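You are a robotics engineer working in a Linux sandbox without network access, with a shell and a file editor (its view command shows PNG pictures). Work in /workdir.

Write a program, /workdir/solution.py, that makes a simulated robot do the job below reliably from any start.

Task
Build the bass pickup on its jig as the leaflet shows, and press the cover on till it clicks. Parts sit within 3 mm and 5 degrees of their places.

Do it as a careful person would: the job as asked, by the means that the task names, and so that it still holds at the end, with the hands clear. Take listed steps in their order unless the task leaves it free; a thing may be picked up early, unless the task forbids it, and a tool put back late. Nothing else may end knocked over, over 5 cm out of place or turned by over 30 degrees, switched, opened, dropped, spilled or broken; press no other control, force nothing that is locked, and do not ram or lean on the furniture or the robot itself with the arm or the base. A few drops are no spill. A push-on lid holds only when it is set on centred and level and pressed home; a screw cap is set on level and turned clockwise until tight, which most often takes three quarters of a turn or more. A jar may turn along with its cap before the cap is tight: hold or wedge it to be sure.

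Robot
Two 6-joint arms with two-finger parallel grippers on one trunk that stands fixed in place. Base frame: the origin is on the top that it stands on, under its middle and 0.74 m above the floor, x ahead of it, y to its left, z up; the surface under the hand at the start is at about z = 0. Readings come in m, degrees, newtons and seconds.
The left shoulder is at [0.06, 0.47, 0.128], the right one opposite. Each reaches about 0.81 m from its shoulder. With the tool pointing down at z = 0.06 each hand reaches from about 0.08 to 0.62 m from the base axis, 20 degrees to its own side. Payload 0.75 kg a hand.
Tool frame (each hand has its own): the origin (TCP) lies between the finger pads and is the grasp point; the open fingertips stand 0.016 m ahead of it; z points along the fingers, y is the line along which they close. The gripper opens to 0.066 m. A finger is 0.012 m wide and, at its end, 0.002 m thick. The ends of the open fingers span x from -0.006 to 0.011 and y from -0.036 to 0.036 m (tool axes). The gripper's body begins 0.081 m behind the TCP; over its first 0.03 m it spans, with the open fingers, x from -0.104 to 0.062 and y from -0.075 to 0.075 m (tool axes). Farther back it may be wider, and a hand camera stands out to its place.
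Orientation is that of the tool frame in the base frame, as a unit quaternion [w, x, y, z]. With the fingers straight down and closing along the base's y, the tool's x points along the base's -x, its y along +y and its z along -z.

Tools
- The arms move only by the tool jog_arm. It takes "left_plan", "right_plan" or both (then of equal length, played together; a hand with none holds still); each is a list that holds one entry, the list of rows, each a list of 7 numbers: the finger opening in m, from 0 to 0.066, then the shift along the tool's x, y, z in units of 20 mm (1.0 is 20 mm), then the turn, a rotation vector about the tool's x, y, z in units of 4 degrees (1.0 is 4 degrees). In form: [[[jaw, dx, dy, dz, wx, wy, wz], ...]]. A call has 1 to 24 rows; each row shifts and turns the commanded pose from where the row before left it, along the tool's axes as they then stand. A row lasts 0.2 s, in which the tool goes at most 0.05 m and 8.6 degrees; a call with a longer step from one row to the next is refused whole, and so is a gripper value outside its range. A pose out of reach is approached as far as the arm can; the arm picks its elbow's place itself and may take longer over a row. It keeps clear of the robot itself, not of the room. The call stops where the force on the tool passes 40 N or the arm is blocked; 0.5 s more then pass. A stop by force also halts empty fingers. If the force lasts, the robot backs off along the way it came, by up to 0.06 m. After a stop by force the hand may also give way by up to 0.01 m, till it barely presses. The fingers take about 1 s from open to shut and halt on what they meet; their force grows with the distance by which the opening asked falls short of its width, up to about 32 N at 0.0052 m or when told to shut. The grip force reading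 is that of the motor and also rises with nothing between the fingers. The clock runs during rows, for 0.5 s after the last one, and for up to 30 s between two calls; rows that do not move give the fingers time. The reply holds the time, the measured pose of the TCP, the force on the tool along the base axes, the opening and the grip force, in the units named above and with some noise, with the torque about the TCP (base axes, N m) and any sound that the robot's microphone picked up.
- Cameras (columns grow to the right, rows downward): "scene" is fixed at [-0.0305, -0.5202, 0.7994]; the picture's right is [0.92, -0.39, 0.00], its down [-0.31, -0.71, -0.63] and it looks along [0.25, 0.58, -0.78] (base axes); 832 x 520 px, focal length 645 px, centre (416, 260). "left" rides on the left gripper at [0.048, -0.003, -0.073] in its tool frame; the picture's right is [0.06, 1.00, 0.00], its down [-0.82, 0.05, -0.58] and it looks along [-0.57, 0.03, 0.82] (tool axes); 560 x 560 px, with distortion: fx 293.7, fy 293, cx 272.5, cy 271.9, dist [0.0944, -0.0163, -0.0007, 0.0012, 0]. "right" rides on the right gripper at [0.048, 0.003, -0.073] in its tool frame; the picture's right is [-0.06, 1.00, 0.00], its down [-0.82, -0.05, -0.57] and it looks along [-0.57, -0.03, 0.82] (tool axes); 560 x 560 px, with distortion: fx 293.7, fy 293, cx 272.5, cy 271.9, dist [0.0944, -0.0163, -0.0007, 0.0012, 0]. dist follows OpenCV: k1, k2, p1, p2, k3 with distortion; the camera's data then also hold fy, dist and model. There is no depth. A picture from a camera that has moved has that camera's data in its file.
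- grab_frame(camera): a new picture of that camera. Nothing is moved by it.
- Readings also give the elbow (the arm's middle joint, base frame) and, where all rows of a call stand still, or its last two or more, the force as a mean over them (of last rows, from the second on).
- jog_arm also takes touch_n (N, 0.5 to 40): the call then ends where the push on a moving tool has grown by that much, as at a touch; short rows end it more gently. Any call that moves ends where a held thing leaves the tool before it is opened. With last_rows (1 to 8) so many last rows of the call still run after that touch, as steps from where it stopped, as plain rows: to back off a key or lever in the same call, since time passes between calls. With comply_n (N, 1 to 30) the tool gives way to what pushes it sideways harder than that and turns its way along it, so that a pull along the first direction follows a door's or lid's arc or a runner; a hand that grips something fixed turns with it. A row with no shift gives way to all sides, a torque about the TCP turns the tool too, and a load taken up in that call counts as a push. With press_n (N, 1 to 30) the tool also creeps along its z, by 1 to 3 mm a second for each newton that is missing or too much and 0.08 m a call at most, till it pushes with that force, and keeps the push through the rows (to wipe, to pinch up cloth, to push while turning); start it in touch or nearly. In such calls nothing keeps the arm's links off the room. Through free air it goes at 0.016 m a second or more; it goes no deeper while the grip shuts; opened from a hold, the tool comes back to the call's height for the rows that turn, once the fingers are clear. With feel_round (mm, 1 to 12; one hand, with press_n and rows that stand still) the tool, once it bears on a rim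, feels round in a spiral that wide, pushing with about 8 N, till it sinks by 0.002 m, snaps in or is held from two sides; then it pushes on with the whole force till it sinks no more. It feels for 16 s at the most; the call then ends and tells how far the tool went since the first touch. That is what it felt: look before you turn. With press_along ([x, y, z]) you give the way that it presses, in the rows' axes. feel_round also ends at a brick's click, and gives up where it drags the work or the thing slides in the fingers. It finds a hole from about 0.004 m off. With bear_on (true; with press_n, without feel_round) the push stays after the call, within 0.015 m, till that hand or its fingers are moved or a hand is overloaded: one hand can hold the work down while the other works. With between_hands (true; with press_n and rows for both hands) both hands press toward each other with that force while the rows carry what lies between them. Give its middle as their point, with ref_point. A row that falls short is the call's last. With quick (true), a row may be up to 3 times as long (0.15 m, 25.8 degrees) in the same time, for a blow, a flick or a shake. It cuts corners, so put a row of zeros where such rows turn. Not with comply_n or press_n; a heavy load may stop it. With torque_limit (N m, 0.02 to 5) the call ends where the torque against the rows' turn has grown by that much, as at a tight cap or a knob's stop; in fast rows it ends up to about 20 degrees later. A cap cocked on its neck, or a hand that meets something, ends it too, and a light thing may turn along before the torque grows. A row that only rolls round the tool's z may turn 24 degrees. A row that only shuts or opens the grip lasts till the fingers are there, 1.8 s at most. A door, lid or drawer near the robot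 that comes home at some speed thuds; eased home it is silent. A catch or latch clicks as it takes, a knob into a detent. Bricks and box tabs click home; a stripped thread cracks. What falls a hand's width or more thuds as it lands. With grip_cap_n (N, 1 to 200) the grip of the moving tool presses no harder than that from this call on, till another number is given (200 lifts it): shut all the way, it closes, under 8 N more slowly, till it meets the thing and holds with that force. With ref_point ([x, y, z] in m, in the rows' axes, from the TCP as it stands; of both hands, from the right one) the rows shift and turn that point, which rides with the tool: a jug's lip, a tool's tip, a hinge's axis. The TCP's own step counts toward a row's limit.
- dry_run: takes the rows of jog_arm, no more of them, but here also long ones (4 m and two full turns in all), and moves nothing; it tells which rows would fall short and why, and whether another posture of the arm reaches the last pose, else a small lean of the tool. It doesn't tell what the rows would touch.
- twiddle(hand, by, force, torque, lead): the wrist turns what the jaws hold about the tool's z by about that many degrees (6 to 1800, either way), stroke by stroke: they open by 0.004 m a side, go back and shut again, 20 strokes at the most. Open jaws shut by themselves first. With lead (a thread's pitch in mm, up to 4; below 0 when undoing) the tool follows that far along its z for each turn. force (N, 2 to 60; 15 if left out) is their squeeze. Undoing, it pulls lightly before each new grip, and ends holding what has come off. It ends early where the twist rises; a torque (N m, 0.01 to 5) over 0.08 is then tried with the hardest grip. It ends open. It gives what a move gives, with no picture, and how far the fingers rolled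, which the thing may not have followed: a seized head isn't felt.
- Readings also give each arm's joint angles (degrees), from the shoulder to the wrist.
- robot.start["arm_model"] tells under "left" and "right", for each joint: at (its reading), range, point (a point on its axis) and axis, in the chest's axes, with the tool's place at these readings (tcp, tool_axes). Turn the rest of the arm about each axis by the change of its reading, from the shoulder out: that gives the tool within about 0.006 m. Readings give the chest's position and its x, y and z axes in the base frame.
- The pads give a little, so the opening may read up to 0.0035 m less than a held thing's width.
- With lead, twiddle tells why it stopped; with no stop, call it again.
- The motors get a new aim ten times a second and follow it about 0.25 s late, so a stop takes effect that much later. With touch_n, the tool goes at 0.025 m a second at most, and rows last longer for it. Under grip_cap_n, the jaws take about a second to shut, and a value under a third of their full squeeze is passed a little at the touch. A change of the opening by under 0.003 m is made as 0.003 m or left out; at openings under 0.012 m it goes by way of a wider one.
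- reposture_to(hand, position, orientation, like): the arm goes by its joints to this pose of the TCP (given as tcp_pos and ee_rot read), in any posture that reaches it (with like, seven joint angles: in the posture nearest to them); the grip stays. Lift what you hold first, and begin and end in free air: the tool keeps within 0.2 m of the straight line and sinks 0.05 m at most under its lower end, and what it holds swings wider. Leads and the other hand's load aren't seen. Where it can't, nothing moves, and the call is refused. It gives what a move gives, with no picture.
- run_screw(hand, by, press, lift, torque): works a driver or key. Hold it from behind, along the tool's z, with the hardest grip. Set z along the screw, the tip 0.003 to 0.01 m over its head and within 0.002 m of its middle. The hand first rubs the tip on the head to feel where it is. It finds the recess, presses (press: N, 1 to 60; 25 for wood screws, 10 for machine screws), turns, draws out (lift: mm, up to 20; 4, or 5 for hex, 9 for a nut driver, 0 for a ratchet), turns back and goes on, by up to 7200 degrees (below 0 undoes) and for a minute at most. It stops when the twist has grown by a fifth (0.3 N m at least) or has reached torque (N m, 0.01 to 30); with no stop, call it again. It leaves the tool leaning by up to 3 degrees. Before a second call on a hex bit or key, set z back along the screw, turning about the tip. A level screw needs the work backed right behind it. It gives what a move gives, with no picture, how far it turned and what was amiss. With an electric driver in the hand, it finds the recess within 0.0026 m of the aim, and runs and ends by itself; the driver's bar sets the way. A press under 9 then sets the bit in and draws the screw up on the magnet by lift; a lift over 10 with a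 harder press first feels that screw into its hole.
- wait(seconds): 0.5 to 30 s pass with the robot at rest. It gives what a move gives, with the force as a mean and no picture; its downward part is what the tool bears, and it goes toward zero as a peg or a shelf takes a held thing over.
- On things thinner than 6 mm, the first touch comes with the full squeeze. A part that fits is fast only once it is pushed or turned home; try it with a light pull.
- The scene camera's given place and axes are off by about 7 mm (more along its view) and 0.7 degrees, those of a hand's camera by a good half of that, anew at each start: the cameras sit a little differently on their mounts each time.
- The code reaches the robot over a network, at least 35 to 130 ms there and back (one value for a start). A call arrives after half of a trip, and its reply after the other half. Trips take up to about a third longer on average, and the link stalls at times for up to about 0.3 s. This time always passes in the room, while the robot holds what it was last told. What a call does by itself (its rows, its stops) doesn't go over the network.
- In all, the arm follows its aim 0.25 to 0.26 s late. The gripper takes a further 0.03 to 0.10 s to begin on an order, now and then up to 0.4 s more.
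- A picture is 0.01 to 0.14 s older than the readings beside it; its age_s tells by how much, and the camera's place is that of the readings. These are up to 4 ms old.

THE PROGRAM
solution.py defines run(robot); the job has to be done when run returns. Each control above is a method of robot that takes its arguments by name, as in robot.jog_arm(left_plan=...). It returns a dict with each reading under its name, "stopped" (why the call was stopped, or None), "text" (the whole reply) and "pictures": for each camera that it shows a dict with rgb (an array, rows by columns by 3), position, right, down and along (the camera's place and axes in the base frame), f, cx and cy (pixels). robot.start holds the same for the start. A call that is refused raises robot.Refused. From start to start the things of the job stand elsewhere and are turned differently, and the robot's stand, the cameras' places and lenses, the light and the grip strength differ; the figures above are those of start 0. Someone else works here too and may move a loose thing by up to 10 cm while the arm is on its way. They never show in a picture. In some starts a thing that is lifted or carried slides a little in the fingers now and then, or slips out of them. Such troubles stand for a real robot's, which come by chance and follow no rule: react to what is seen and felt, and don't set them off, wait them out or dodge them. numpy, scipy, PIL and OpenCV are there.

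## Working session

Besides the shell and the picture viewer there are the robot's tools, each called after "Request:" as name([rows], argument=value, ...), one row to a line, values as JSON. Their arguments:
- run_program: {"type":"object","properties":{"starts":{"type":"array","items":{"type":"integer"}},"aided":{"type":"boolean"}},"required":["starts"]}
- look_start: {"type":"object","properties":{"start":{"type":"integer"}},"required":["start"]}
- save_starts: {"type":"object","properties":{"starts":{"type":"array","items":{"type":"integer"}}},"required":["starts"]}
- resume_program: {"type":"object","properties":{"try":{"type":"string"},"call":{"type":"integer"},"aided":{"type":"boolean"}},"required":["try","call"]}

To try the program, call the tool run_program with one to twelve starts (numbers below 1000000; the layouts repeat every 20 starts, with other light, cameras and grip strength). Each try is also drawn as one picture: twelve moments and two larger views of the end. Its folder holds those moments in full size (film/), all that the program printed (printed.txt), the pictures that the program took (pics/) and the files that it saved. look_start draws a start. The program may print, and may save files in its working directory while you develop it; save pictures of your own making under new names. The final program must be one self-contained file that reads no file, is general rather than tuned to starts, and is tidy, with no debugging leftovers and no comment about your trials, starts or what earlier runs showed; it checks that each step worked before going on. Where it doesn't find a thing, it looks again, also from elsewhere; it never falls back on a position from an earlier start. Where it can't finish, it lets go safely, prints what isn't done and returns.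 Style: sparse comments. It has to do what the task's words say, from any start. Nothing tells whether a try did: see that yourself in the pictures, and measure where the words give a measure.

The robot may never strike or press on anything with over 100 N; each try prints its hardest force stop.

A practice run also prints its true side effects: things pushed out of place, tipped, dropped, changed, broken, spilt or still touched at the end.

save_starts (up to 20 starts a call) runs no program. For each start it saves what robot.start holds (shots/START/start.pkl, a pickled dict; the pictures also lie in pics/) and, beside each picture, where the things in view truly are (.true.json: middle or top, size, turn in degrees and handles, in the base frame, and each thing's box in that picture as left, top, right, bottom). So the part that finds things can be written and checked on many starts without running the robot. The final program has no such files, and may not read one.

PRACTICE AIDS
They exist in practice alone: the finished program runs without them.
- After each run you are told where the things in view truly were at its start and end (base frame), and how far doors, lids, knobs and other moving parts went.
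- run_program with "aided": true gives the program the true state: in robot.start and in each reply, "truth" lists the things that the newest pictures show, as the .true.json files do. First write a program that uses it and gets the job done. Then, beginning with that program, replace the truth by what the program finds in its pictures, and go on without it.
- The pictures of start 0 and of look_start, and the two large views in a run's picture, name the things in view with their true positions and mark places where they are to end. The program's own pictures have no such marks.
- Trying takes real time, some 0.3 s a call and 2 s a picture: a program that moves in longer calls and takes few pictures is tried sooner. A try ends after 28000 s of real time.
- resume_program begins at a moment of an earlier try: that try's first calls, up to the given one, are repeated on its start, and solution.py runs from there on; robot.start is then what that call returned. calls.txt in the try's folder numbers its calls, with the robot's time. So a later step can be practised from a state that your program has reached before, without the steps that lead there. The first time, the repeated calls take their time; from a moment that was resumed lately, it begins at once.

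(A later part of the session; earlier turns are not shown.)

```bash
cd /workdir/dev; wc -l s_*.py; cat s_job.py
```

```text
  216 s_arm.py
   49 s_cal.py
  273 s_find.py
  194 s_fit.py
   76 s_geo.py
  659 s_job.py
   71 s_kin.py
  287 s_plan.py
  164 s_shapes.py
 1989 total
from s_find import *
# ---- the job

COVER_FOOT = 1.9
FLAT = np.array([1, 1, 0, 0, 0, 1])
SEATS = [("baseplate", 0, 0, 0), ("magnet", 0, 0, FLOOR)] + [("coil", x, 0, LEDGE) for x in ROWS[::-1]]
SEATS += [("pole", x, y, FLOOR) for x in ROWS for y in HOLES] + [("cover", 0, 0, COVER_FOOT)]
SEATS = [Part(kind, pose((x, y, JIG_TOP + z))) for kind, x, y, z in SEATS]
SURVEY = {"left": [(20, 20, 0), (-60, 80, 25), (100, 110, -15), (-50, 230, 0), (90, 260, -15)],
          "right": [(20, -20, 0), (100, -110, 15), (-70, -110, -25), (-70, -220, 0), (100, -240, 15), (-60, -320, 0), (70, -340, -15)]}
OUTSKIRTS = [(205, 270, 0), (-150, 170, 0), (20, 360, 0), (170, 40, 0)]
SPOTS = [(x, y) for x in range(-65, 125, 20) for y in range(-240, 250, 20)]
EDGED = ("coil", "magnet")
RETRIES = [(0, 0, 0)] * 3 + [(0.8, 0, 0.4), (-0.8, 0, -0.4), (0, 0.8, 0.8), (0, -0.8, -0.8)]
SCENERY = [(pose(), (-55, -55, 0), (55, 55, 70))] + [(pose((60, y, 0)), (-170, -55, 0), (55, 55, 60)) for y in (-470, 470)]
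SCENERY += [(pose((70, y, 0), rot("z", a)), (-95, -41, 0), (95, 41, 16)) for y in (-470, 470) for a in (0, 45, 90, 135)]


class Lost(Trouble):
    """A part is not where it was thought to be."""

    def __init__(self, part):
        super().__init__("the %s is not where it should be" % part.kind)
        self.part = part


def likeliest(part, T, like):
    """Of the poses in which the part looks as at T, the one turned least from another pose."""
    return max(likenesses(part, T), key=lambda other: np.trace(other[:3, :3].T @ like[:3, :3]))


def misfit(part, seat):
    """How far a part is from a seat: aside and above in mm, and turned in degrees."""
    d, R = part.centre - seat.centre, likeliest(part, part.T, seat.T)[:3, :3]
    return np.hypot(*d[:2]), d[2], max(angle(R[:, k], np.eye(3)[k]) for k in ((2,) if part.kind == "pole" else (1, 2)))


def bite(tool, part):
    """How far below a part's top the fingertips are."""
    return max(T[2, 3] for T, _, _ in part.blocks()) - apply(tool, TIP)[2]


def sits(part, seat):
    aside, above, turned = misfit(part, seat)
    above = max(above - 3, min(above, 0)) if part.kind == "cover" else above
    return part.kind == seat.kind and aside < 2.2 and abs(above) < 1.5 and turned < (6 if part.kind == "pole" else 3)


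class Job:
    def __init__(self, robot):
        self.robot, self.arms = robot, [Arm(robot, side) for side in ("left", "right")]
        self.parts, self.leaflet, self.trunk, self.shunned = [], LEAFLET_PLACE, None, []
        self.held = self.hold = self.grasped = self.home = None
        self.troubles, self.presses, self.begun, self.clicked = 0, 0, False, False

    @property
    def busy(self):
        return min(self.arms, key=lambda arm: arm.parked)

    def occupant(self, seat):
        return next((part for part in self.parts if part.kind == seat.kind and sits(part, seat)), None)

    def loose(self):
        return [part for part in self.parts if not any(sits(part, seat) for seat in SEATS if seat.kind == part.kind)]

    def room(self, but=None):
        return Room([part for part in self.parts if part not in (but, self.held)], self.leaflet, self.trunk)

    # ---- planning

    def seat_goals(self, part, seat):
        """The ways to set a part on a seat; a little tipped will do where the arm can't manage it level."""
        tips = (0,) if part.kind == "pole" else (0, -2.5, 2.5)
        return [(14.0 * bool(tip), T @ pose(R=rot("y", tip)), ENTRY[part.kind][1]) for T in likenesses(part, seat.T) for tip in tips]

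    def spot_goals(self, part, lie, arms, cost=0.0, choosy=True):
        """Free places on the board, easy for one of these arms, where a part may be put down in the attitude lie."""
        room, places = self.room(part), []
        depths = np.linspace(-30, 12, 5) / part.half[2] if part.kind in EDGED and abs(lie[2, 2]) < 0.7 else (-1, 1)
        corners = apply(pose(R=lie), part.half * list(itertools.product((-1, -0.5, 0, 0.5, 1), np.linspace(-1, 1, 9), depths)))
        relaid = choosy and part.kind == "pole" and abs(lie[2, 2]) < 0.7
        for spot in sorted(SPOTS, key=lambda spot: np.linalg.norm(spot - part.centre[:2]) + 0.5 * np.hypot(*spot)):
            at = np.r_[spot, BOARD_TOP - corners[:, 2].min()]
            if any(np.linalg.norm(at - other) < 35 for other in [T[:3, 3] for _, T in places] + [part.centre]):
                continue
            if room.beside(np.r_[spot, BOARD_TOP + 1][None], 0) < 24 or min(awkward(arm, hand_at(at, outward(arm, at))) for arm in arms) > 0.6:
                continue
            for yaw in range(0, 360, 30):
                P, T = apply(pose(at, rot("z", yaw)), corners), pose(at, rot("z", yaw) @ lie)
                if (ground(P) == BOARD_TOP).all() and room.beside(P * [1, 1, 0] + UP * (BOARD_TOP + 1), 0) > 12:
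                    extra = erecting(self.arms, room, T) if relaid else 0.0
                    places += [(cost + extra, T)] if extra < 2.5 else []
            if len(places) > 40:
                break
        if part.kind != "pole" or not choosy:
            return [(cost, T @ pose(-UP * part.half[2]), 0.5) for cost, T in places]
        # A pole that is let go leaning by less than 20 degrees rocks upright
        leans = (0,) if relaid or part.upright and part is not self.held else (0, -9, 9, -15, 15)
        return [(cost + (lean / 11) ** 2, T @ pose(UP * abs(lean) / 20, rot("x", flip + lean)) @ pose(-UP * part.half[2]), 0.5)
                for cost, T in places for flip in (0, 180) for lean in leans]

    def cheapest(self, parts, goals_of, limit):
        best = None
        for part in parts:
            goals = goals_of(part)
            plan = plan_move(self.arms, self.room(part), part, goals, self.shunned, best[1].cost - 1.0 if best else limit) if goals else None
            best = (part, plan, goals) if plan else best
        return best

    def choose(self, seat, wanted):
        """The next move toward filling a seat, if there is one: the part, the plan, and the goals that it serves."""
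        wanted = sorted(wanted, key=lambda part: np.linalg.norm(part.centre - [40, self.busy.chain.shoulder[1] / 4, 0]))
        standing, lying = [part for part in wanted if part.upright], [part for part in wanted if not part.upright]

        def seated(part):
            return self.seat_goals(part, seat)

        direct = self.cheapest(standing, seated, 14)
        if direct and direct[1].cost < 4:
            return direct
        model = Part(seat.kind, seat.T)
        costs = [seating(arm, self.room(), model, self.seat_goals(model, seat)) for arm in self.arms]
        arms = [arm for arm, cost in zip(self.arms, costs) if cost < min(costs) + 1]

        def moved(part):
            return self.spot_goals(part, part.lie, arms)

        def erected(part):
            return self.spot_goals(part, np.eye(3), arms) if part.kind == "pole" else []

        def unmoved(parts):
            return [part for part in parts if not part.staged]

        return (self.cheapest(unmoved(standing), moved, direct[1].cost - 1 - min(costs) if direct else 14) or direct
                or self.cheapest(lying, erected, 6.5) or self.cheapest(unmoved(lying), moved, 10) or self.cheapest(lying, erected, 12)
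                or self.cheapest(lying, moved, 14) or self.cheapest(standing, seated, 40) or self.cheapest(wanted, moved, 30))

    # ---- getting about and looking

    def go(self, arm, T, jaw=None):
        """Takes a hand to a pose, over everything that stands about."""
        for other in self.arms:
            if other is not arm and not other.parked:
                self.park(other)
        room, start, path = self.room(), arm.pose, []
        hanging = [(3.8, y * arm.jaw / 2, 16) for y in (-1, 1)]
        if self.held:
            hanging += list(apply(self.hold, self.held.half * list(itertools.product((-1, 1), (-1.3, 1.3), (0, 2)))))
        if np.linalg.norm(gap(T, start) * [1, 1, 0, 60, 60, 60]) > 8 or not arm.synced:
            ends = [raised(P, max(0, room.top + 14 - apply(P, hanging)[:, 2].min())) for P in (start, T)]
            if not arm.synced:
                arm.move(ends[0], mm=12, free=False)
                arm.sync()
            for back, up in ((0, 0), (0, 35), (-35, 35), (0, 90), (-70, 70)):
                path = [nudge(P, np.r_[back, 0, up, 0, 0, 0]) for P in ends]
                if self.passable(arm, room, ends[0], *path, ends[1]):
                    break
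            path = [P for P, Q in zip([ends[0], *path, ends[1]], [start, ends[0], path[0], path[1]]) if np.linalg.norm(gap(P, Q)) > 2e-3]
            path = path[:-1] if path and np.allclose(path[-1], T) else path
        arm.parked = False
        arm.move(*path, T, mm=25 if self.held else 35)
        if jaw is not None and jaw != arm.jaw:
            arm.grip(jaw)

    def passable(self, arm, room, *poses):
        corners = [arm.joints_for(T) for T in poses]
        return all(q is not None for q in corners) and all(
            room.clearance(arm.cal.model(q)[0], arm.jaw) > 3 for a, b in zip(corners, corners[1:]) if (a != b).any() for q in arm.route(a, b)[:-1])

    def parking(self, arm):
        at = arm.chain.shoulder * [1, 0.9, 0] + [260, 0, 230] + arm.cal.x[:3]
        return hand_at(at, outward(arm, at))

    def park(self, arm):
        self.go(arm, self.parking(arm))
        arm.parked = True

    def look(self, arm, tries=1):
        if self.held:
            self.held.T = arm.pose @ self.hold
        return arm.look(blockers(self.parts)[1:], tries)

    def find_jig(self, arm):
        """Finds the board by the jig's red stripe, and returns views of the arm's side of it."""
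        side = np.sign(arm.chain.shoulder[1])
        for x, y, heading in ((205, 10, 90), (200, 70, 90), (260, 40, 110), (200, -40, 80), (260, 140, 50)):
            arm.cal, arm.offset, arm.parked = Calibration(arm.chain, np.zeros(3)), np.zeros(6), False
            arm.move(hand_at((x, y * side, 200), -heading * side))
            view, best = arm.picture(), (0.65, None, None)
            arm.find_fingers(view)
            arm.mask_fingers(view)
            view.T = arm.pose @ arm.mount
            for middle in stripe_places(view):
                arm.cal = Calibration(arm.chain, np.r_[-middle - [37.4, 0], 0])
                score = arm.locate(view, shape=STRIPE) and arm.locate(view, tries=16)
                best = max(best, (score, arm.cal, arm.offset), key=lambda option: option[0])
                if score > 0.8:
                    break
            if best[1]:
                _, arm.cal, arm.offset = best
                self.trunk = arm.cal.x[:2].copy()
< truncated lines 238-404 >
...   break
            if d[2] >= enough and (before - d[2] < 0.8 or d[2] - level > 2.0):
                # Once in its hole the part shows the way
                steer, hops = (0.5 * (steer + d[:2]), hops + 0.5) if d[2] < entry - 3 else (steer - 0.35 * d[:2], hops + 1)
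                hop = [nudge(tool, np.r_[steer, d[2] + 2.2, 0, 0, 0])]
        return d[2] < enough

    def way_down(self, arm, goals, preferred=None):
        """The goal that the held part can best be set on, and the height at which the fingers stop."""
        goals = [(cost + 2 * (T is not preferred), T, top + 0.7) for cost, T, top in goals]
        return landing(arm, self.room(), self.held, self.hold, goals)[1:]

    def put(self, arm, goals, seat=None):
        """Sets the held part down on a seat or a free place and lets go."""
        part, shift, goal = self.held, pose(), None
        entry, highest = ENTRY[part.kind] if seat else (4.0, 0.5)
        ends = [(0, y * (part.half[1] - 4), 0) for y in (-1, 1)] if part.upright and seat else [(0, 0, 0)]
        for attempt, (x, y, yaw) in enumerate(RETRIES):
            goal, stop = self.way_down(arm, [(cost, T, top + 0.3) for cost, T, top in goals], goal)
            if goal is None:
                raise Trouble("the %s can't be set down as it is held" % part.kind)
            entry = max(entry, stop)
            self.go(arm, raised(shift @ goal @ inv(self.hold), entry + (4.5 if attempt else 16)))
            view = self.watch(arm)
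            if not attempt:
                continue
            shift = self.seat_shift(view, seat) if seat else shift
            aim = nudge(shift @ goal, np.r_[x, y, 0, 0, 0, np.radians(yaw)])
            arm.settle(raised(aim @ inv(self.hold), entry + 2), 0.8 if seat else 2.0, 2.0, 4, apply(self.hold, ends))
            enough = min(max(stop + 1.5, highest), entry - 0.9) if seat else stop + 5
            down = self.lower(arm, aim, stop if seat else stop - 3, enough, entry)
            self.watch(arm)
            d = apply(arm.pose @ self.hold, ends) - apply(aim, ends)
            log("  before release", down, gap(arm.pose @ self.hold, aim) * DEG, d[:, 2])  #DBG
            if down and not seat or d[:, 2].max() < min(enough + 0.8 * down, entry - 0.5) and np.hypot(*d.mean(0)[:2]) < 4:
                break
            arm.move(raised(arm.pose, max(entry + 3 - d[:, 2].min(), 2)), mm=4, rest=0, free=False)
        else:
            raise Trouble("the %s would not go in" % part.kind)
        arm.grip(2 * part.stance()[1][0] + 7)
        self.held, part.pressed = None, False
        part.lay(shift @ goal if seat else nudge(goal, gap(part.T, goal) * FLAT))
        if part.kind == "pole" and part.upright and not seat:
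            part.T = pose(part.T[:3, 3] * [1, 1, 0] + UP * ground(part.T[:3, 3]))

    def set_aside(self, arm):
        """Puts the held part down where it came from or on a free place."""
        part = self.held
        self.watch(arm)
        goals = self.spot_goals(part, part.lie, [arm]) + [(0.0, self.home, 0.5)] * int(self.home[2, 3] < JIG_TOP - 1)
        goals += [(cost, T, 10.0) for cost, T, _ in self.spot_goals(part, part.T[:3, :3], [arm], 8.0, False)]
        self.put(arm, goals)

    def withdraw(self, arm):
        """Draws the empty hand straight up."""
        tool = arm.pose
        rise = min(HOVER - 4, self.room().top + HOVER - apply(tool, TIP)[2])
        if rise > 3:
            arm.move(raised(tool, rise / 3), raised(tool, rise), mm=12, free=False)
        arm.grip(66)

    def both_sides(self, point):
        return self.survey(self.busy, [(*point[:2], twist) for twist in (-50, 50)], 85)

    def check(self, part, seat):
        """Inspects a part at its seat, from two sides where one look leaves doubt."""
        if part.kind == "magnet" or not self.inspect([self.look(self.busy)], part, seat, doubtful=True):
            if not self.inspect(self.both_sides(seat.centre), part, seat):
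                raise Lost(part)

    def inspect(self, views, part, seat, doubtful=False):
        """Measures how far down a part has gone at its seat, and tells whether it is there."""
        place, others = likeliest(part, seat.T, part.T), blockers(self.parts, part)
        seated = nudge(place, gap(part.T, place) * FLAT)
        prior = spread(*{"pole": ([0.3, 0.3, 1], 1), "magnet": ([0.6, 1.2, 0.15], [2, 1, 1])}.get(part.kind, ([0.5, 0.5, 1], [3, 3, 1])))
        fits = [fit(views, part.shape, raised(seated, z), prior, 6, others) for z in np.arange(0, ENTRY[part.kind][0], 2.5)]
        found = max(fits, key=lambda found: found.score + 0.08 * (found is fits[0]) - (found.T[2, 3] < place[2, 3] - 1.8))
        log("  inspect", part.kind, found.score, found.count, gap(found.T, place) * DEG, np.array([f.score for f in fits]))  #DBG
        for view in views:  #DBG
            note_item(view, part.shape, found.T)  #DBG
        seen = Part(part.kind, found.T)
        if found.score < 0.55 or not colour_fits(views, seen) or doubtful and not sits(seen, seat):
            return False
        part.T, part.score = found.T, found.score
        if sits(part, seat) and part.kind != "cover":
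            prior = spread([0.5, 0.5 + (part.kind == "magnet"), 0.1], [0.1, 0.1, 1])
            part.T = nudge(place, gap(fit(views, part.shape, seated, prior, 4, others).T, place) * FLAT)
        return True

    def toucher(self, part, poses, room=None):
        """Of these poses for shut fingers, the easiest and the arm for it."""
        options = [(angle(T[:3, 2], -UP) / 5 + arm.parked + twisted(arm, T) + awkward(arm, T), arm, T)
                   for T in poses if room is None or room.clearance(T, 0) > 1 for arm in self.arms]
        cost, arm, T = min(options, key=lambda option: option[0], default=(np.inf, None, None))
        if cost == np.inf:
            raise Lost(part)
        if arm.parked or np.linalg.norm(gap(T, arm.pose) * [1, 1, 0, 100, 100, 100]) > 30:
            self.go(arm, raised(T, HOVER), 66)
            self.look(arm)
        self.go(arm, raised(T, 14), 0)
        arm.settle(raised(T, 4), 1.0, 1.5)
        return arm, T

    def press(self, part, force, along=0.0):
        """Presses straight down on a part with shut fingers, and returns the arm that did it."""
        point = apply(part.T, (0, along, 2 * part.half[2]))
        arm, T = self.toucher(part, [hand_at(point, *lean) for lean in itertools.product((90, 270), (0, -8, 8, -16, 16), (0, -5, 5, -10, 10, -16, 16))])
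        arm.heard = ""
        arm.move(raised(T, -2), mm=2, rest=0, free=False)
        arm.send([arm.command] * 14, press_n=force, press_along=(-T[2, :3]).tolist())
        log("  press", gap(arm.pose, T) * DEG, arm.reply[arm.side + "_force"])  #DBG
        arm.command, arm.synced, part.pressed = arm.command_for(arm.q, arm.q), False, True
        self.go(arm, raised(T, HOVER - 4), 66)
        return arm

    def drag(self, part):
        """Draws a part away from what leaves no room for a finger beside it. Tells whether there was such a thing."""
        room, (F, half) = self.room(part), part.stance()
        left, right = (room.beside(apply(F, [(x, y * half[1], 1) for y in (-0.6, 0, 0.6)]), 0) for x in (-half[0], half[0]))
        if min(left, right) > 8 or abs(right - left) < 4:
            return False
        way = F[:3, 0] * [1, 1, 0] * np.clip((right - left) / 2, -9, 9)
        # A corner of the fingertips hooks into a hole of a coil; other parts go by friction
        point = apply(F, (0, HOLES[1] * (part.kind == "coil"), 2 * half[2]))
        heading = np.degrees(np.arctan2(F[1, 1], F[0, 1]))
        poses = [hand_at(point, *lean) for lean in itertools.product((heading, heading + 180), (-22, 22), (0, -8, 8, -16, 16))]
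        arm, T = self.toucher(part, [nudge(T, np.r_[T[:2, 0] * np.sign(T[2, 0]) * 2.3, 0, 0, 0, 0]) for T in poses], room)
        arm.move(raised(T, -1.5), mm=2, rest=0, free=False)
        log("  hooked", gap(arm.pose, T) * DEG, way)  #DBG
        arm.move(nudge(T, np.r_[way * 1.25 - 1.5 * UP, 0, 0, 0]), mm=2, free=False)
        part.T = nudge(part.T, np.r_[way, 0, 0, 0])
        self.withdraw(arm)
        if not self.confirm([self.look(arm)], part, 16.0):
            raise Lost(part)
        return True

    def topple(self, arm, part):
        """Tips a part that stands on its edge over with one finger, which rises as it pushes."""
        way, (F, (hx, _, hz)) = -unit(part.T[:3, 2] * [1, 1, 0]), part.stance()
        tool = raised(arm.pose, BOARD_TOP + 1.38 * hz - apply(arm.pose, TIP)[2])
        arm.grip(2 * hx + 19)
        arm.move(*(nudge(tool, np.r_[way * aside + UP * up, 0, 0, 0]) for aside, up in ((8, 0), (9.5 + 1.5 * hz, 0.73 * hz))), mm=2.5, free=False)
        part.T = pose(F[:3, 3] + way * (hx + hz), F[:3, :3])

    # ---- the steps

    def advance(self, seat):
        """Makes one move toward filling a seat."""
        wanted = [part for part in self.loose() if part.kind == seat.kind]
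        if not wanted:
            for round_about in (None, seat.centre):
                self.search(round_about)
                if self.undone()[:1] != [seat] or any(part.kind == seat.kind for part in self.loose()):
                    return
            raise Trouble("no %s is to be found" % seat.kind)
        for part in wanted:
            if misfit(part, seat)[0] < 2.5 and part.upright and not part.pressed:
                self.press(part, 4)
                return self.check(part, seat)
        wanted = [part for part in wanted if part.centre[2] > COIL_TOP] or wanted
        choice = self.choose(seat, wanted)
        if not choice and any(self.drag(part) for part in wanted):
            return
        near = [part for part in self.loose() if any(0 < np.linalg.norm(part.centre - other.centre) < 60 for other in wanted)]
        choice = choice or self.cheapest(near, lambda part: self.spot_goals(part, part.lie, self.arms), 10)
        if not choice:
            raise Lost(wanted[0])
        part, plan, goals = choice
        arm, final = plan.arm, sits(Part(part.kind, plan.goal), seat)
        log("PLAN", SEATS.index(seat), part.kind, part.centre, arm.side, plan.cost, "to", plan.goal[:3, 3], "hold", np.degrees(rotvec(plan.hold[:3, :3] @ DOWN)))  #DBG
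        self.shunned.append((arm.side, part.T @ inv(plan.hold)))
        if not self.take(part, plan, goals):
            self.shunned.pop()
            return
        self.put(arm, goals, seat if final else None)
        part.staged = True
        if part.kind in EDGED and not part.upright:
            self.topple(arm, part)
        self.withdraw(arm)
        if final:
            self.check(part, seat)
        elif not self.confirm([self.look(arm)], part, 16.0):
            raise Lost(part)
        if sits(part, seat) or not final:
            self.shunned.pop()

    def review(self):
        """Checks from two sides that the coils and poles are home."""
        views = self.both_sides((0, 0))
        for seat in SEATS[2:-1]:
            if not self.inspect(views, self.occupant(seat), seat, doubtful=True):
                self.check(self.occupant(seat), seat)

    def close(self, cover):
        """Presses the cover, and tells whether it clicked."""
        arm = self.press(cover, 30, (0, 0, 19, -19)[self.presses % 4])
        self.presses += 1
        self.clicked = "snap" in arm.heard or "click" in arm.heard
        self.check(cover, SEATS[-1])
        if not self.clicked:
            raise Trouble("the cover did not click")

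    def recover(self, trouble):
        """Frees the hand after a step that went wrong, and looks for what has gone astray."""
        arm, missing = self.busy, getattr(trouble, "part", None)
        if self.holding(arm):
            self.set_aside(arm)
        elif self.held:
            missing, self.held.T, self.held = self.held, arm.pose @ self.hold, None
        elif arm.jaw == 0:
            arm.grip(min(arm.width + 12, 66))
        self.withdraw(arm)
        if missing in self.parts:
            self.parts.remove(missing)
            self.search(missing.centre)
            found = [part for part in self.loose() if part.kind == missing.kind and part.score > SURE]
            if len(found) < sum(seat.kind == missing.kind for seat in self.undone()):
                self.search()

    def begin(self):
        """Finds the board with each hand in turn and takes stock of the parts."""
        left, right = self.arms
        for arm in self.arms:
            arm.sync()
        left.move(self.parking(left))
        left.parked = True
        views = self.find_jig(right)
        self.park(right)
        views += self.find_jig(left)
        self.leaflet = find_leaflet(views)
        self.take_stock(views, LEVELS[:2])
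        self.begun = True

    def undone(self):
        return [seat for seat in SEATS if not self.occupant(seat)]

    def work(self):
        """Goes through the leaflet's steps, trying again where one fails."""
        for arm in self.arms:
            arm.find_fingers(View(self.robot.start["pictures"][arm.side]))
        trouble, reviewed = None, False
        for _ in range(70):
            undone = self.undone()
            if self.clicked or self.troubles > 12:
                break
            try:
                if not self.begun:
                    self.begin()
                elif trouble:
                    self.recover(trouble)
                elif not undone:
                    self.close(self.occupant(SEATS[-1]))
                elif undone[0].kind == "cover" and not reviewed:
                    self.review()
                    reviewed = self.undone() == undone
                else:
                    self.advance(undone[0])
                trouble = None
            except Trouble as error:
                trouble, self.troubles = error, self.troubles + 1
                log("TROUBLE", error)  #DBG

    def leave(self):
        """Puts down whatever is still held and takes both hands away."""
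        arm = self.busy
        if self.holding(arm):
            try:
                self.set_aside(arm)
            except Trouble:
                arm.grip(min(arm.width + 12, 66))
            self.withdraw(arm)
        self.held = None
        if not arm.parked and self.trunk is not None:
            self.park(arm)


def run(robot):
    robot = Timed(robot)  #DBG
    job = Job(robot)
    for stage in (job.work, job.leave):
        try:
            stage()
        except Exception as error:
            print("Stopped:", error)
            import traceback; log(traceback.format_exc())  #DBG
    missing = [seat.kind for seat in job.undone()]
    if missing or not job.clicked:
        faults = ["%d of %d %s not in place" % (missing.count(kind), count, kind) for kind, count in COUNTS.items() if kind in missing]
        print("Not done:", ", ".join(faults + ["cover not clicked on"] * (not job.clicked)))
    else:
        print("The pickup is built and its cover has clicked on.")
    robot.report(); dump()  #DBG
```

```bash
cd /workdir/dev; cat s_plan.py; cat mk; cat t37.py; cat t36.py
```

```text
from s_arm import *
# ---- parts and the room round them

DOWN = np.diag([-1.0, 1.0, -1.0])


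class Part:
    """A part of the pickup at pose T in the board frame."""

    SHAPES = {"baseplate": [PLATE], "magnet": [MAGNET, WHOLE_MAGNET], "coil": [COIL, WHOLE_COIL], "pole": [POLE, LYING_POLE], "cover": [COVER]}
    SIZES = {"baseplate": (22.5, 43.4, 3.45), "magnet": (5.5, 34.1, 2.4), "coil": (10.9, 42.0, 6.15),
             "pole": (4.75, 4.75, 10.0), "cover": (25.5, 46.5, 9.6)}

    def __init__(self, kind, T):
        self.kind, self.T, self.score, self.staged, self.pressed = kind, T, 0.0, False, False
        self.half = np.array(self.SIZES[kind])

    @property
    def centre(self):
        return apply(self.T, UP * self.half[2])

    @property
    def upright(self):
        return abs(self.T[2, 2]) > 0.7

    @property
    def shape(self):
        return self.SHAPES[self.kind][0 if self.upright else -1]

    @property
    def box(self):
        return self.T, self.half * [-1, -1.3 if self.kind == "baseplate" else -1, 0], self.half * [1, 1.3 if self.kind == "baseplate" else 1, 2]

    @property
    def lie(self):
        """Its attitude when it rests level on the face that is now lowest."""
        return self.stance()[0][:3, :3].T @ self.T[:3, :3]

    @property
    def flipped(self):
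        return self.T @ pose(UP * 2 * self.half[2], rot("y", 180))

    def stance(self):
        """A frame under the part's middle with z up and y along its length, and its half sizes there."""
        up = int(np.abs(self.T[2, :3]).argmax())
        across, along = sorted({0, 1, 2} - {up}, key=lambda k: self.half[k])
        y, z = self.T[:3, along], self.T[:3, up] * np.sign(self.T[2, up])
        return pose(self.centre - z * self.half[up], np.c_[cross(y, z), y, z]), self.half[[across, along, up]]

    def lay(self, T):
        """Takes a new pose; parts with two like faces are counted the right way up."""
        self.T = T
        if self.kind == "pole" and not self.upright:
            y = unit(T[:3, 2] * [-1, -1, 0])
            self.T = pose(self.centre, np.c_[cross(y, UP), y, UP]) @ pose((0, 10, 0), rot("x", 90))
        elif T[2, 2] < -0.7 and self.kind in ("pole", "coil", "magnet"):
            self.T = self.flipped

    def blocks(self):
        """Upright blocks (pose of the top's middle, half sizes, rounding) that hold the part."""
        F, half = self.stance()
        if self.kind == "baseplate":
            boxes = PLATE.boxes + [(np.array([x, y, 0]) - 1.2, np.array([x + 1.2, y + 1.2, PIN_TOP])) for x in ROWS for y in (-38, 38)]
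            return [(F @ pose(np.r_[(a + b)[:2] / 2, b[2]]), (b - a)[:2] / 2, 0.0) for a, b in boxes]
        rounding = {"pole": 4.75, "coil": 7.0, "cover": 4.0}.get(self.kind, 0.0) * self.upright
        return [(F @ pose(UP * 2 * half[2]), half[:2] - rounding, rounding)]


def block(x, y, hx, hy, top, rounding=0.0):
    return pose((x, y, top)), np.array([hx, hy]) - rounding, rounding


SURFACES = [block(0, 0, 2000, 2000, 0), block(25.35, 0, 115, 280, BOARD_TOP), block(0, 0, 45, 75, JIG_TOP),
            block(-24.8, -189.25, 38.1, 71.3, 20.55, 5)]
FITTINGS = [block(0, y, 1.9, 1.9, JIG_TOP + 7.5, 1.9) for y in (-51.1, 51.1)]
FITTINGS += [block(x, y + d, hx, 3.5, z) for (x, y, z), hx, span in zip(RESTS.values(), (20, 10), (26, 20)) for d in (-span, span)]
ROBOT = [(0, 0, 52, 100), (-35, 0, 50, 400)] + [(x, y, r, top) for y in (-470, 470) for x, r, top in ((70, 100, 18), (55, 60, 190))]


def ground(xy, surfaces=SURFACES):
    """Height of the mat, board, jig or rack under these points."""
    x, y = xy[..., 0], xy[..., 1]
    return np.max([T[2, 3] * (abs(x - T[0, 3]) < half[0] + r) * (abs(y - T[1, 3]) < half[1] + r) for T, half, r in surfaces], 0)


def finger_points():
    rows = []
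    for h in (0, 2.5, 5, 8, 12, 16, 21, 27, 34, 43, 56):
        for x in np.linspace(-1.2 - 0.363 * h, 8.8 + 0.2 * h, 3 + int(h / 14)):
            rows += [(x, y, 16 - h) for y in np.linspace(0.1 * h, 2 + 0.44 * h, 2 + int(h / 22))]
    return np.array(rows)


def body_points():
    corners = np.array([(62, 0), (62, 45), (35, 75), (-45, 75), (-104, 40), (-104, 0)], float)
    rim = np.vstack([np.linspace(a, b, 4)[:-1] for a, b in zip(corners, corners[1:])] + [corners[-1:]])
    rim = np.vstack([rim, rim * [1, -1]])
    layers = ((1.0, -81), (0.6, -81), (1.0, -125), (0.55, -200))
    return np.vstack([np.c_[rim * scale, np.full(len(rim), z)] for scale, z in layers] + [[(62, y, -62) for y in (-22, 0, 22)]])


FINGER_POINTS, BODY_POINTS = finger_points(), body_points()


class Room:
    """What a hand has to keep clear of."""

    def __init__(self, parts, leaflet, trunk):
        blocks = SURFACES + FITTINGS + [b for part in parts for b in part.blocks()]
        self.top = max(T[2, 3] + np.abs(T[2, :2]) @ (half + r) for T, half, r in blocks)
        blocks += [block(trunk[0] + x, trunk[1] + y, r, r, top, r) for x, y, r, top in ROBOT]
        self.back = np.array([inv(b[0]) for b in blocks])
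        self.half, self.rounding = np.array([b[1] for b in blocks]), np.array([b[2] for b in blocks])
        self.leaflet = inv(leaflet)

    def beside(self, P, headroom):
        """Least distance sideways from the points to anything that they don't pass over."""
        local = P @ self.back[:, :3, :3].transpose(0, 2, 1) + self.back[:, None, :3, 3]
        b, p = np.nonzero(local[..., 2] < headroom)
        out = np.abs(local[b, p, :2]) - self.half[b]
        near = np.linalg.norm(np.maximum(out, 0), axis=1) + np.minimum(out.max(1, initial=-99), 0) - self.rounding[b]
        face = apply(self.leaflet, P)
        before = -face[(np.abs(face[:, 1]) < 225) & (face[:, 2] < 310), 0]
        return min(near.min(initial=99), before.min(initial=99))

    def clearance(self, T, opening):
        """Room round the hand at pose T; its body needs more than its fingers."""
        F = FINGER_POINTS + [0, opening / 2, 0]
        F, body = np.vstack([F, F * [1, -1, 1]]), apply(T, BODY_POINTS)
        fingers = self.beside(apply(T, F), 0.4 + 0.06 * (16 - F[:, 2]))
        return min(fingers, self.beside(body, 6.0) - 3)


def strain(arm, T):
    """How near a pose is to the arm's limits: 0 is easy, over 15 leaves no margin, infinity is out of reach."""
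    q = arm.joints_for(T)
    if q is None:
        return np.inf
    read = arm.chain.forward(q)
    stretch = np.linalg.norm(apply(read, arm.chain.wrist) - arm.chain.shoulder)
    spare = np.r_[np.degrees(np.minimum(q - arm.chain.range[:, 0], arm.chain.range[:, 1] - q)) / 3 - 1.6,
                  np.degrees(WAIST_LIMIT - q[0]) * 2 - 2, (594 - stretch) / 6, (stretch - 170) / 20, arm.off_foot(read) / 5 - 1,
                  np.degrees(q[4]) / 8 - 1.5, 8 - np.degrees(abs(q[3])) / 12]
    return np.inf if spare.min() < -1.3 else float((np.maximum(1 - spare / 3, 0) ** 2).sum() + 15 * (spare.min() < 0))


def hand_at(tip, heading, pitch=0.0, roll=0.0):
    """Tool pose with the fingertips at a point and the camera looking toward the heading."""
    R = rot("z", heading) @ DOWN @ rot("y", pitch) @ rot("x", roll)
    return pose(np.asarray(tip, float) - R @ TIP, R)


def outward(arm, point):
    """The heading from the arm's shoulder to a point."""
    d = np.asarray(point)[:2] - (arm.chain.shoulder + arm.cal.x[:3])[:2]
    return np.degrees(np.arctan2(d[1], d[0]))


def viewpoint(arm, room, point, distance, twist=0.0):
    """A pose whose picture shows the point clear of the fingers, and its cost."""
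    best = (np.inf, None)
    choices = sorted((abs(turned) / 40 + np.hypot(pitch, roll) / 10, turned, pitch, roll) for turned in (0, -40, 40, -80, 80)
                     for pitch in (0, -12, 12, -24, 24) for roll in (0, -8, 8, -16, 16, -26, 26, -36, 36))
    for cost, turned, pitch, roll in choices:
        if cost >= best[0]:
            break
        T = hand_at(point, outward(arm, point) + twist + turned, pitch, roll) @ pose((0, 0, -distance))
        cost += strain(arm, T)
        if cost < best[0] and room.clearance(T, 66) > 12:
            best = (cost, T)
    return best


# ---- choosing a grasp

# How far below a part's top the fingertips go, the best first
DEPTHS = {"baseplate": (5.2, 3.8, 2.8), "magnet": (3.6, 2.8), "coil": (6.0, 3.2), "cover": (9.0, 6.0)}
# How high over its seat a part first meets what guides it, and how high it may be let go
ENTRY = {"baseplate": (7.5, 4.2), "magnet": (4.8, 1.6), "coil": (6.4, 4.3), "pole": (17.1, 10.0), "cover": (17.5, 9.0)}
HOVER = 42.0


def grasps(part):
    """Ways to hold a part, the plainest first: cost, tool pose, and what tells the grasp apart in the hand."""
    F, (hx, _, hz) = part.stance()
    standing = part.kind == "pole" and part.upright
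    if standing:
        choices = range(0, 360, 15), (0, -9, 9, -18, 18, -27, 27, -36, 36, -45), (0,), (0,), (9.0, 6.0)
    elif part.kind == "pole":
        choices = (90, 270), (0, -9, 9, -18, 18, -26, 26, -33, -38, -44, 36), (0, -7, 7, -14, 14), (0, -4, 4, -7, 7), (8.0, 6.7)
    else:
        choices = (90, 270), (0, -7, 7, -14, 14, -21, 21, -28, 28), (0, -4, 4, -8, 8, -12, 12, -17, 17), (0, -11, 11), DEPTHS[part.kind]
    table = np.array(list(itertools.product(*choices)), float)
    heading, pitch, roll, shift, depth = table.T
    R = F[:3, :3] @ Rotation.from_euler("ZYX", np.c_[heading, 180 + pitch, roll], degrees=True).as_matrix()
    height = 2 * hz - depth - hx * np.sin(np.radians(abs(roll))) + 2.5 * np.sin(np.radians(abs(pitch)))
    at = apply(F, np.c_[0 * shift, shift, height]) - R @ TIP
    cost = 0.3 * (depth.max() - depth) + abs(roll) / 4 + abs(shift) / 12 + abs(pitch) / 25 + np.maximum(pitch, 0) / 20
    cost += (np.degrees(np.arccos(np.minimum(-R[:, 2, 2], 1))) / 25) ** 2
    return ((cost[k], pose(at[k], R[k]), tuple(table[k, int(standing):])) for k in np.argsort(cost, kind="stable"))


def likenesses(part, T):
    """The poses in which a part looks as it does at T."""
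    middle = pose(UP * part.half[2])
    turns = [rot("z", a) for a in range(0, 360, 15 if part.kind == "pole" and abs(T[2, 2]) > 0.7 else 180)]
    if part.kind == "pole":
        turns = [R @ rot("x", a) for R in turns for a in (0, 180)]
    return [T @ middle @ pose(R=R) @ inv(middle) for R in turns]


def twisted(arm, T):
    return (angle(unit(-T[:3, 0] * [1, 1, 0]), rot("z", outward(arm, T[:3, 3]))[:, 0]) / 110) ** 2


def awkward(arm, T):
    """Cost of working at a tool pose and of hovering over it."""
    cost = strain(arm, T)
    return cost if cost == np.inf else max(cost, strain(arm, raised(T, HOVER)))


def erecting(arms, room, middle):
    """Cost of gripping a lying pole with the hand leaning so far along it that it can be stood up."""
    heading = np.degrees(np.arctan2(middle[1, 2], middle[0, 2]))
    tools = [hand_at(middle[:3, 3] - UP, heading + back, pitch) for back in (0, 180) for pitch in (-38, 33)]
    return min([awkward(arm, T) + twisted(arm, T) for T in tools if room.clearance(T, 22) > 4 for arm in arms], default=np.inf)


def landing(arm, room, part, hold, goals, limit=np.inf):
    """The best goal for a held part: cost, its pose, and the height at which the fingers stop."""
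    best, opening = (limit, None, None), 2 * part.stance()[1][0] + 7
    tools = [(cost, goal, highest, goal @ inv(hold)) for cost, goal, highest in goals]
    tools = [(cost + twisted(arm, T), goal, highest, T) for cost, goal, highest, T in tools if T[2, 2] < -0.5]
    for cost, goal, highest, T in sorted(tools, key=lambda option: option[0]):
        if cost > best[0] - 0.3:
            break
        if room.clearance(raised(T, highest), opening) < 1.2 or (cost := cost + awkward(arm, T)) > best[0] - 0.3:
            continue
        for stop in np.linspace(0, highest, 9):
            spare = room.clearance(raised(T, stop), opening)
            if spare >= 1.2:
                best = min(best, (cost + max(0, 3 - spare) / 3 + 0.3 * stop / highest, goal, stop), key=lambda option: option[0])
                break
    return best


def seating(arm, room, part, goals):
    """What it costs an arm to set a part on one of the goals, if it can grip it as it likes."""
    best, tried = 20.0, set()
    for base, T, key in grasps(part):
        if base < best - 0.3 and key not in tried:
            tried.add(key)
            best = min(best, base + landing(arm, room, part, inv(T) @ part.T, goals, best - base)[0])
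    return best


class Plan:
    def __init__(self, cost, arm=None, hold=None, opening=None, goal=None):
        self.cost, self.arm, self.hold, self.opening, self.goal = cost, arm, hold, opening, goal


def plan_move(arms, room, part, goals, shunned=(), limit=14.0):
    """The best way to take a part to one of the goals, each a cost, a pose and a height to let go from."""
    best, landings, width = Plan(limit), {}, 2 * part.stance()[1][0]
    for base, T, key in grasps(part):
        if base >= best.cost - 0.3:
            break
        gaps = None
        for arm in arms:
            failures = sum(side == arm.side and np.linalg.norm(gap(T, S) * [1, 1, 1, 60, 60, 60]) < 14 for side, S in shunned)
            cost = base + 0.3 * arm.parked + failures ** 2
            cost += twisted(arm, T) + landings.get((arm.side, key), (0,))[0]
            if cost >= best.cost or cost + (here := awkward(arm, T)) >= best.cost:
                continue
            if gaps is None:
                gaps = [(min(room.clearance(T, width + 2 * g), g - 1), g) for g in (6.0, 3.5)]
            spare, g = max(gaps)
            if spare < 0.8:
                break
            hold = inv(T) @ part.T
            if (arm.side, key) not in landings:
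                landings[arm.side, key] = landing(arm, room, part, hold, goals, best.cost - base)
                cost += landings[arm.side, key][0]
            cost += here + max(0, 4 - spare) / 1.5
            if cost < best.cost and landings[arm.side, key][1] is not None:
                best = Plan(cost, arm, hold, min(width + 2 * g, 66), landings[arm.side, key][1])
    return best if best.arm else None
#!/bin/bash
cd /workdir/dev; python build.py $1 s_plan.py s_find.py s_job.py && python -m py_compile ../solution.py && wc -l ../solution.py
from t8 import *
import rv
d=rv.loaddb('39_164'); job,j=fakejob(4); arm=job.arms[0]
v=d['views'][65]; q0=v['q']; tool=v['T']@inv(v['mount']); hold=inv(tool)@v['items'][0][1]
v2=d['views'][66]; T2=v2['T']@inv(v2['mount'])
job.leaflet=nudge(LEAFLET_PLACE,np.r_[-1,-7,0,0,0,np.radians(-1)])
job.parts=[Part(s.kind,s.T) for s in SEATS[:3]]; room=job.room()
coil=Part('coil',tool@hold); hanging=apply(hold,coil.half*list(itertools.product((-1,1),(-1.3,1.3),(0,2))))
ends=[raised(P,max(0,room.top+14-apply(P,hanging)[:,2].min())) for P in (tool,T2)]
C=apply(hold,coil.half*list(itertools.product((-1,1),np.linspace(-1,1,9),(0,2))))
for back,up in ((0,0),(0,35),(-35,35)):
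    path=[ends[0]]+[nudge(P,np.r_[back,0,up,0,0,0]) for P in ends]+[ends[1]]
    print(back,up,job.passable(arm,room,*path))
    qs=[arm.joints_for(T) for T in path]
    if any(q is None for q in qs): continue
    for a,b in zip(qs,qs[1:]):
        if (a!=b).any():
            for q in arm.route(a,b):
                T=arm.cal.model(q)[0]; print('  ',np.round(T[:3,3]),'hand %.1f'%room.clearance(T,0),'coil %.1f'%room.beside(apply(T,C),3))
from rv import *
from s_find import *
import os
for r in sorted(glob.glob('/workdir/runs/0[23][0689]_start*')):
    if not os.path.exists(r+'/db.pkl') or int(r.split('/')[-1][:3])<28: continue
    d=pickle.load(open(r+'/db.pkl','rb'))
    ids=[i for i,n in enumerate(d['views']) if n['T'] is not None]
    A=find_leaflet([view(d,i) for i in ids if d['views'][i]['t']<50])
    late=[view(d,i) for i in ids[-24:]]
    fs=[fit(late,LEAFLET,A,spread([15,50,.5],[.3,1,5]),25,[(BOARD,pose())],nudge(A,np.r_[0,y,0,0,0,0])) for y in (0,-40,-80,40)]
    b=max(fs,key=lambda f:f.score); f0=fit(late,LEAFLET,A,spread(1,.3),4,[(BOARD,pose())])
    g=gap(b.T,A)*DEG
    print(r[-12:],np.round(A[:2,3]),'same %.2f best %.2f'%(f0.score,b.score),np.round(g[[0,1,5]]), '  <<<<' if f0.score<b.score-0.1 else '')
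```

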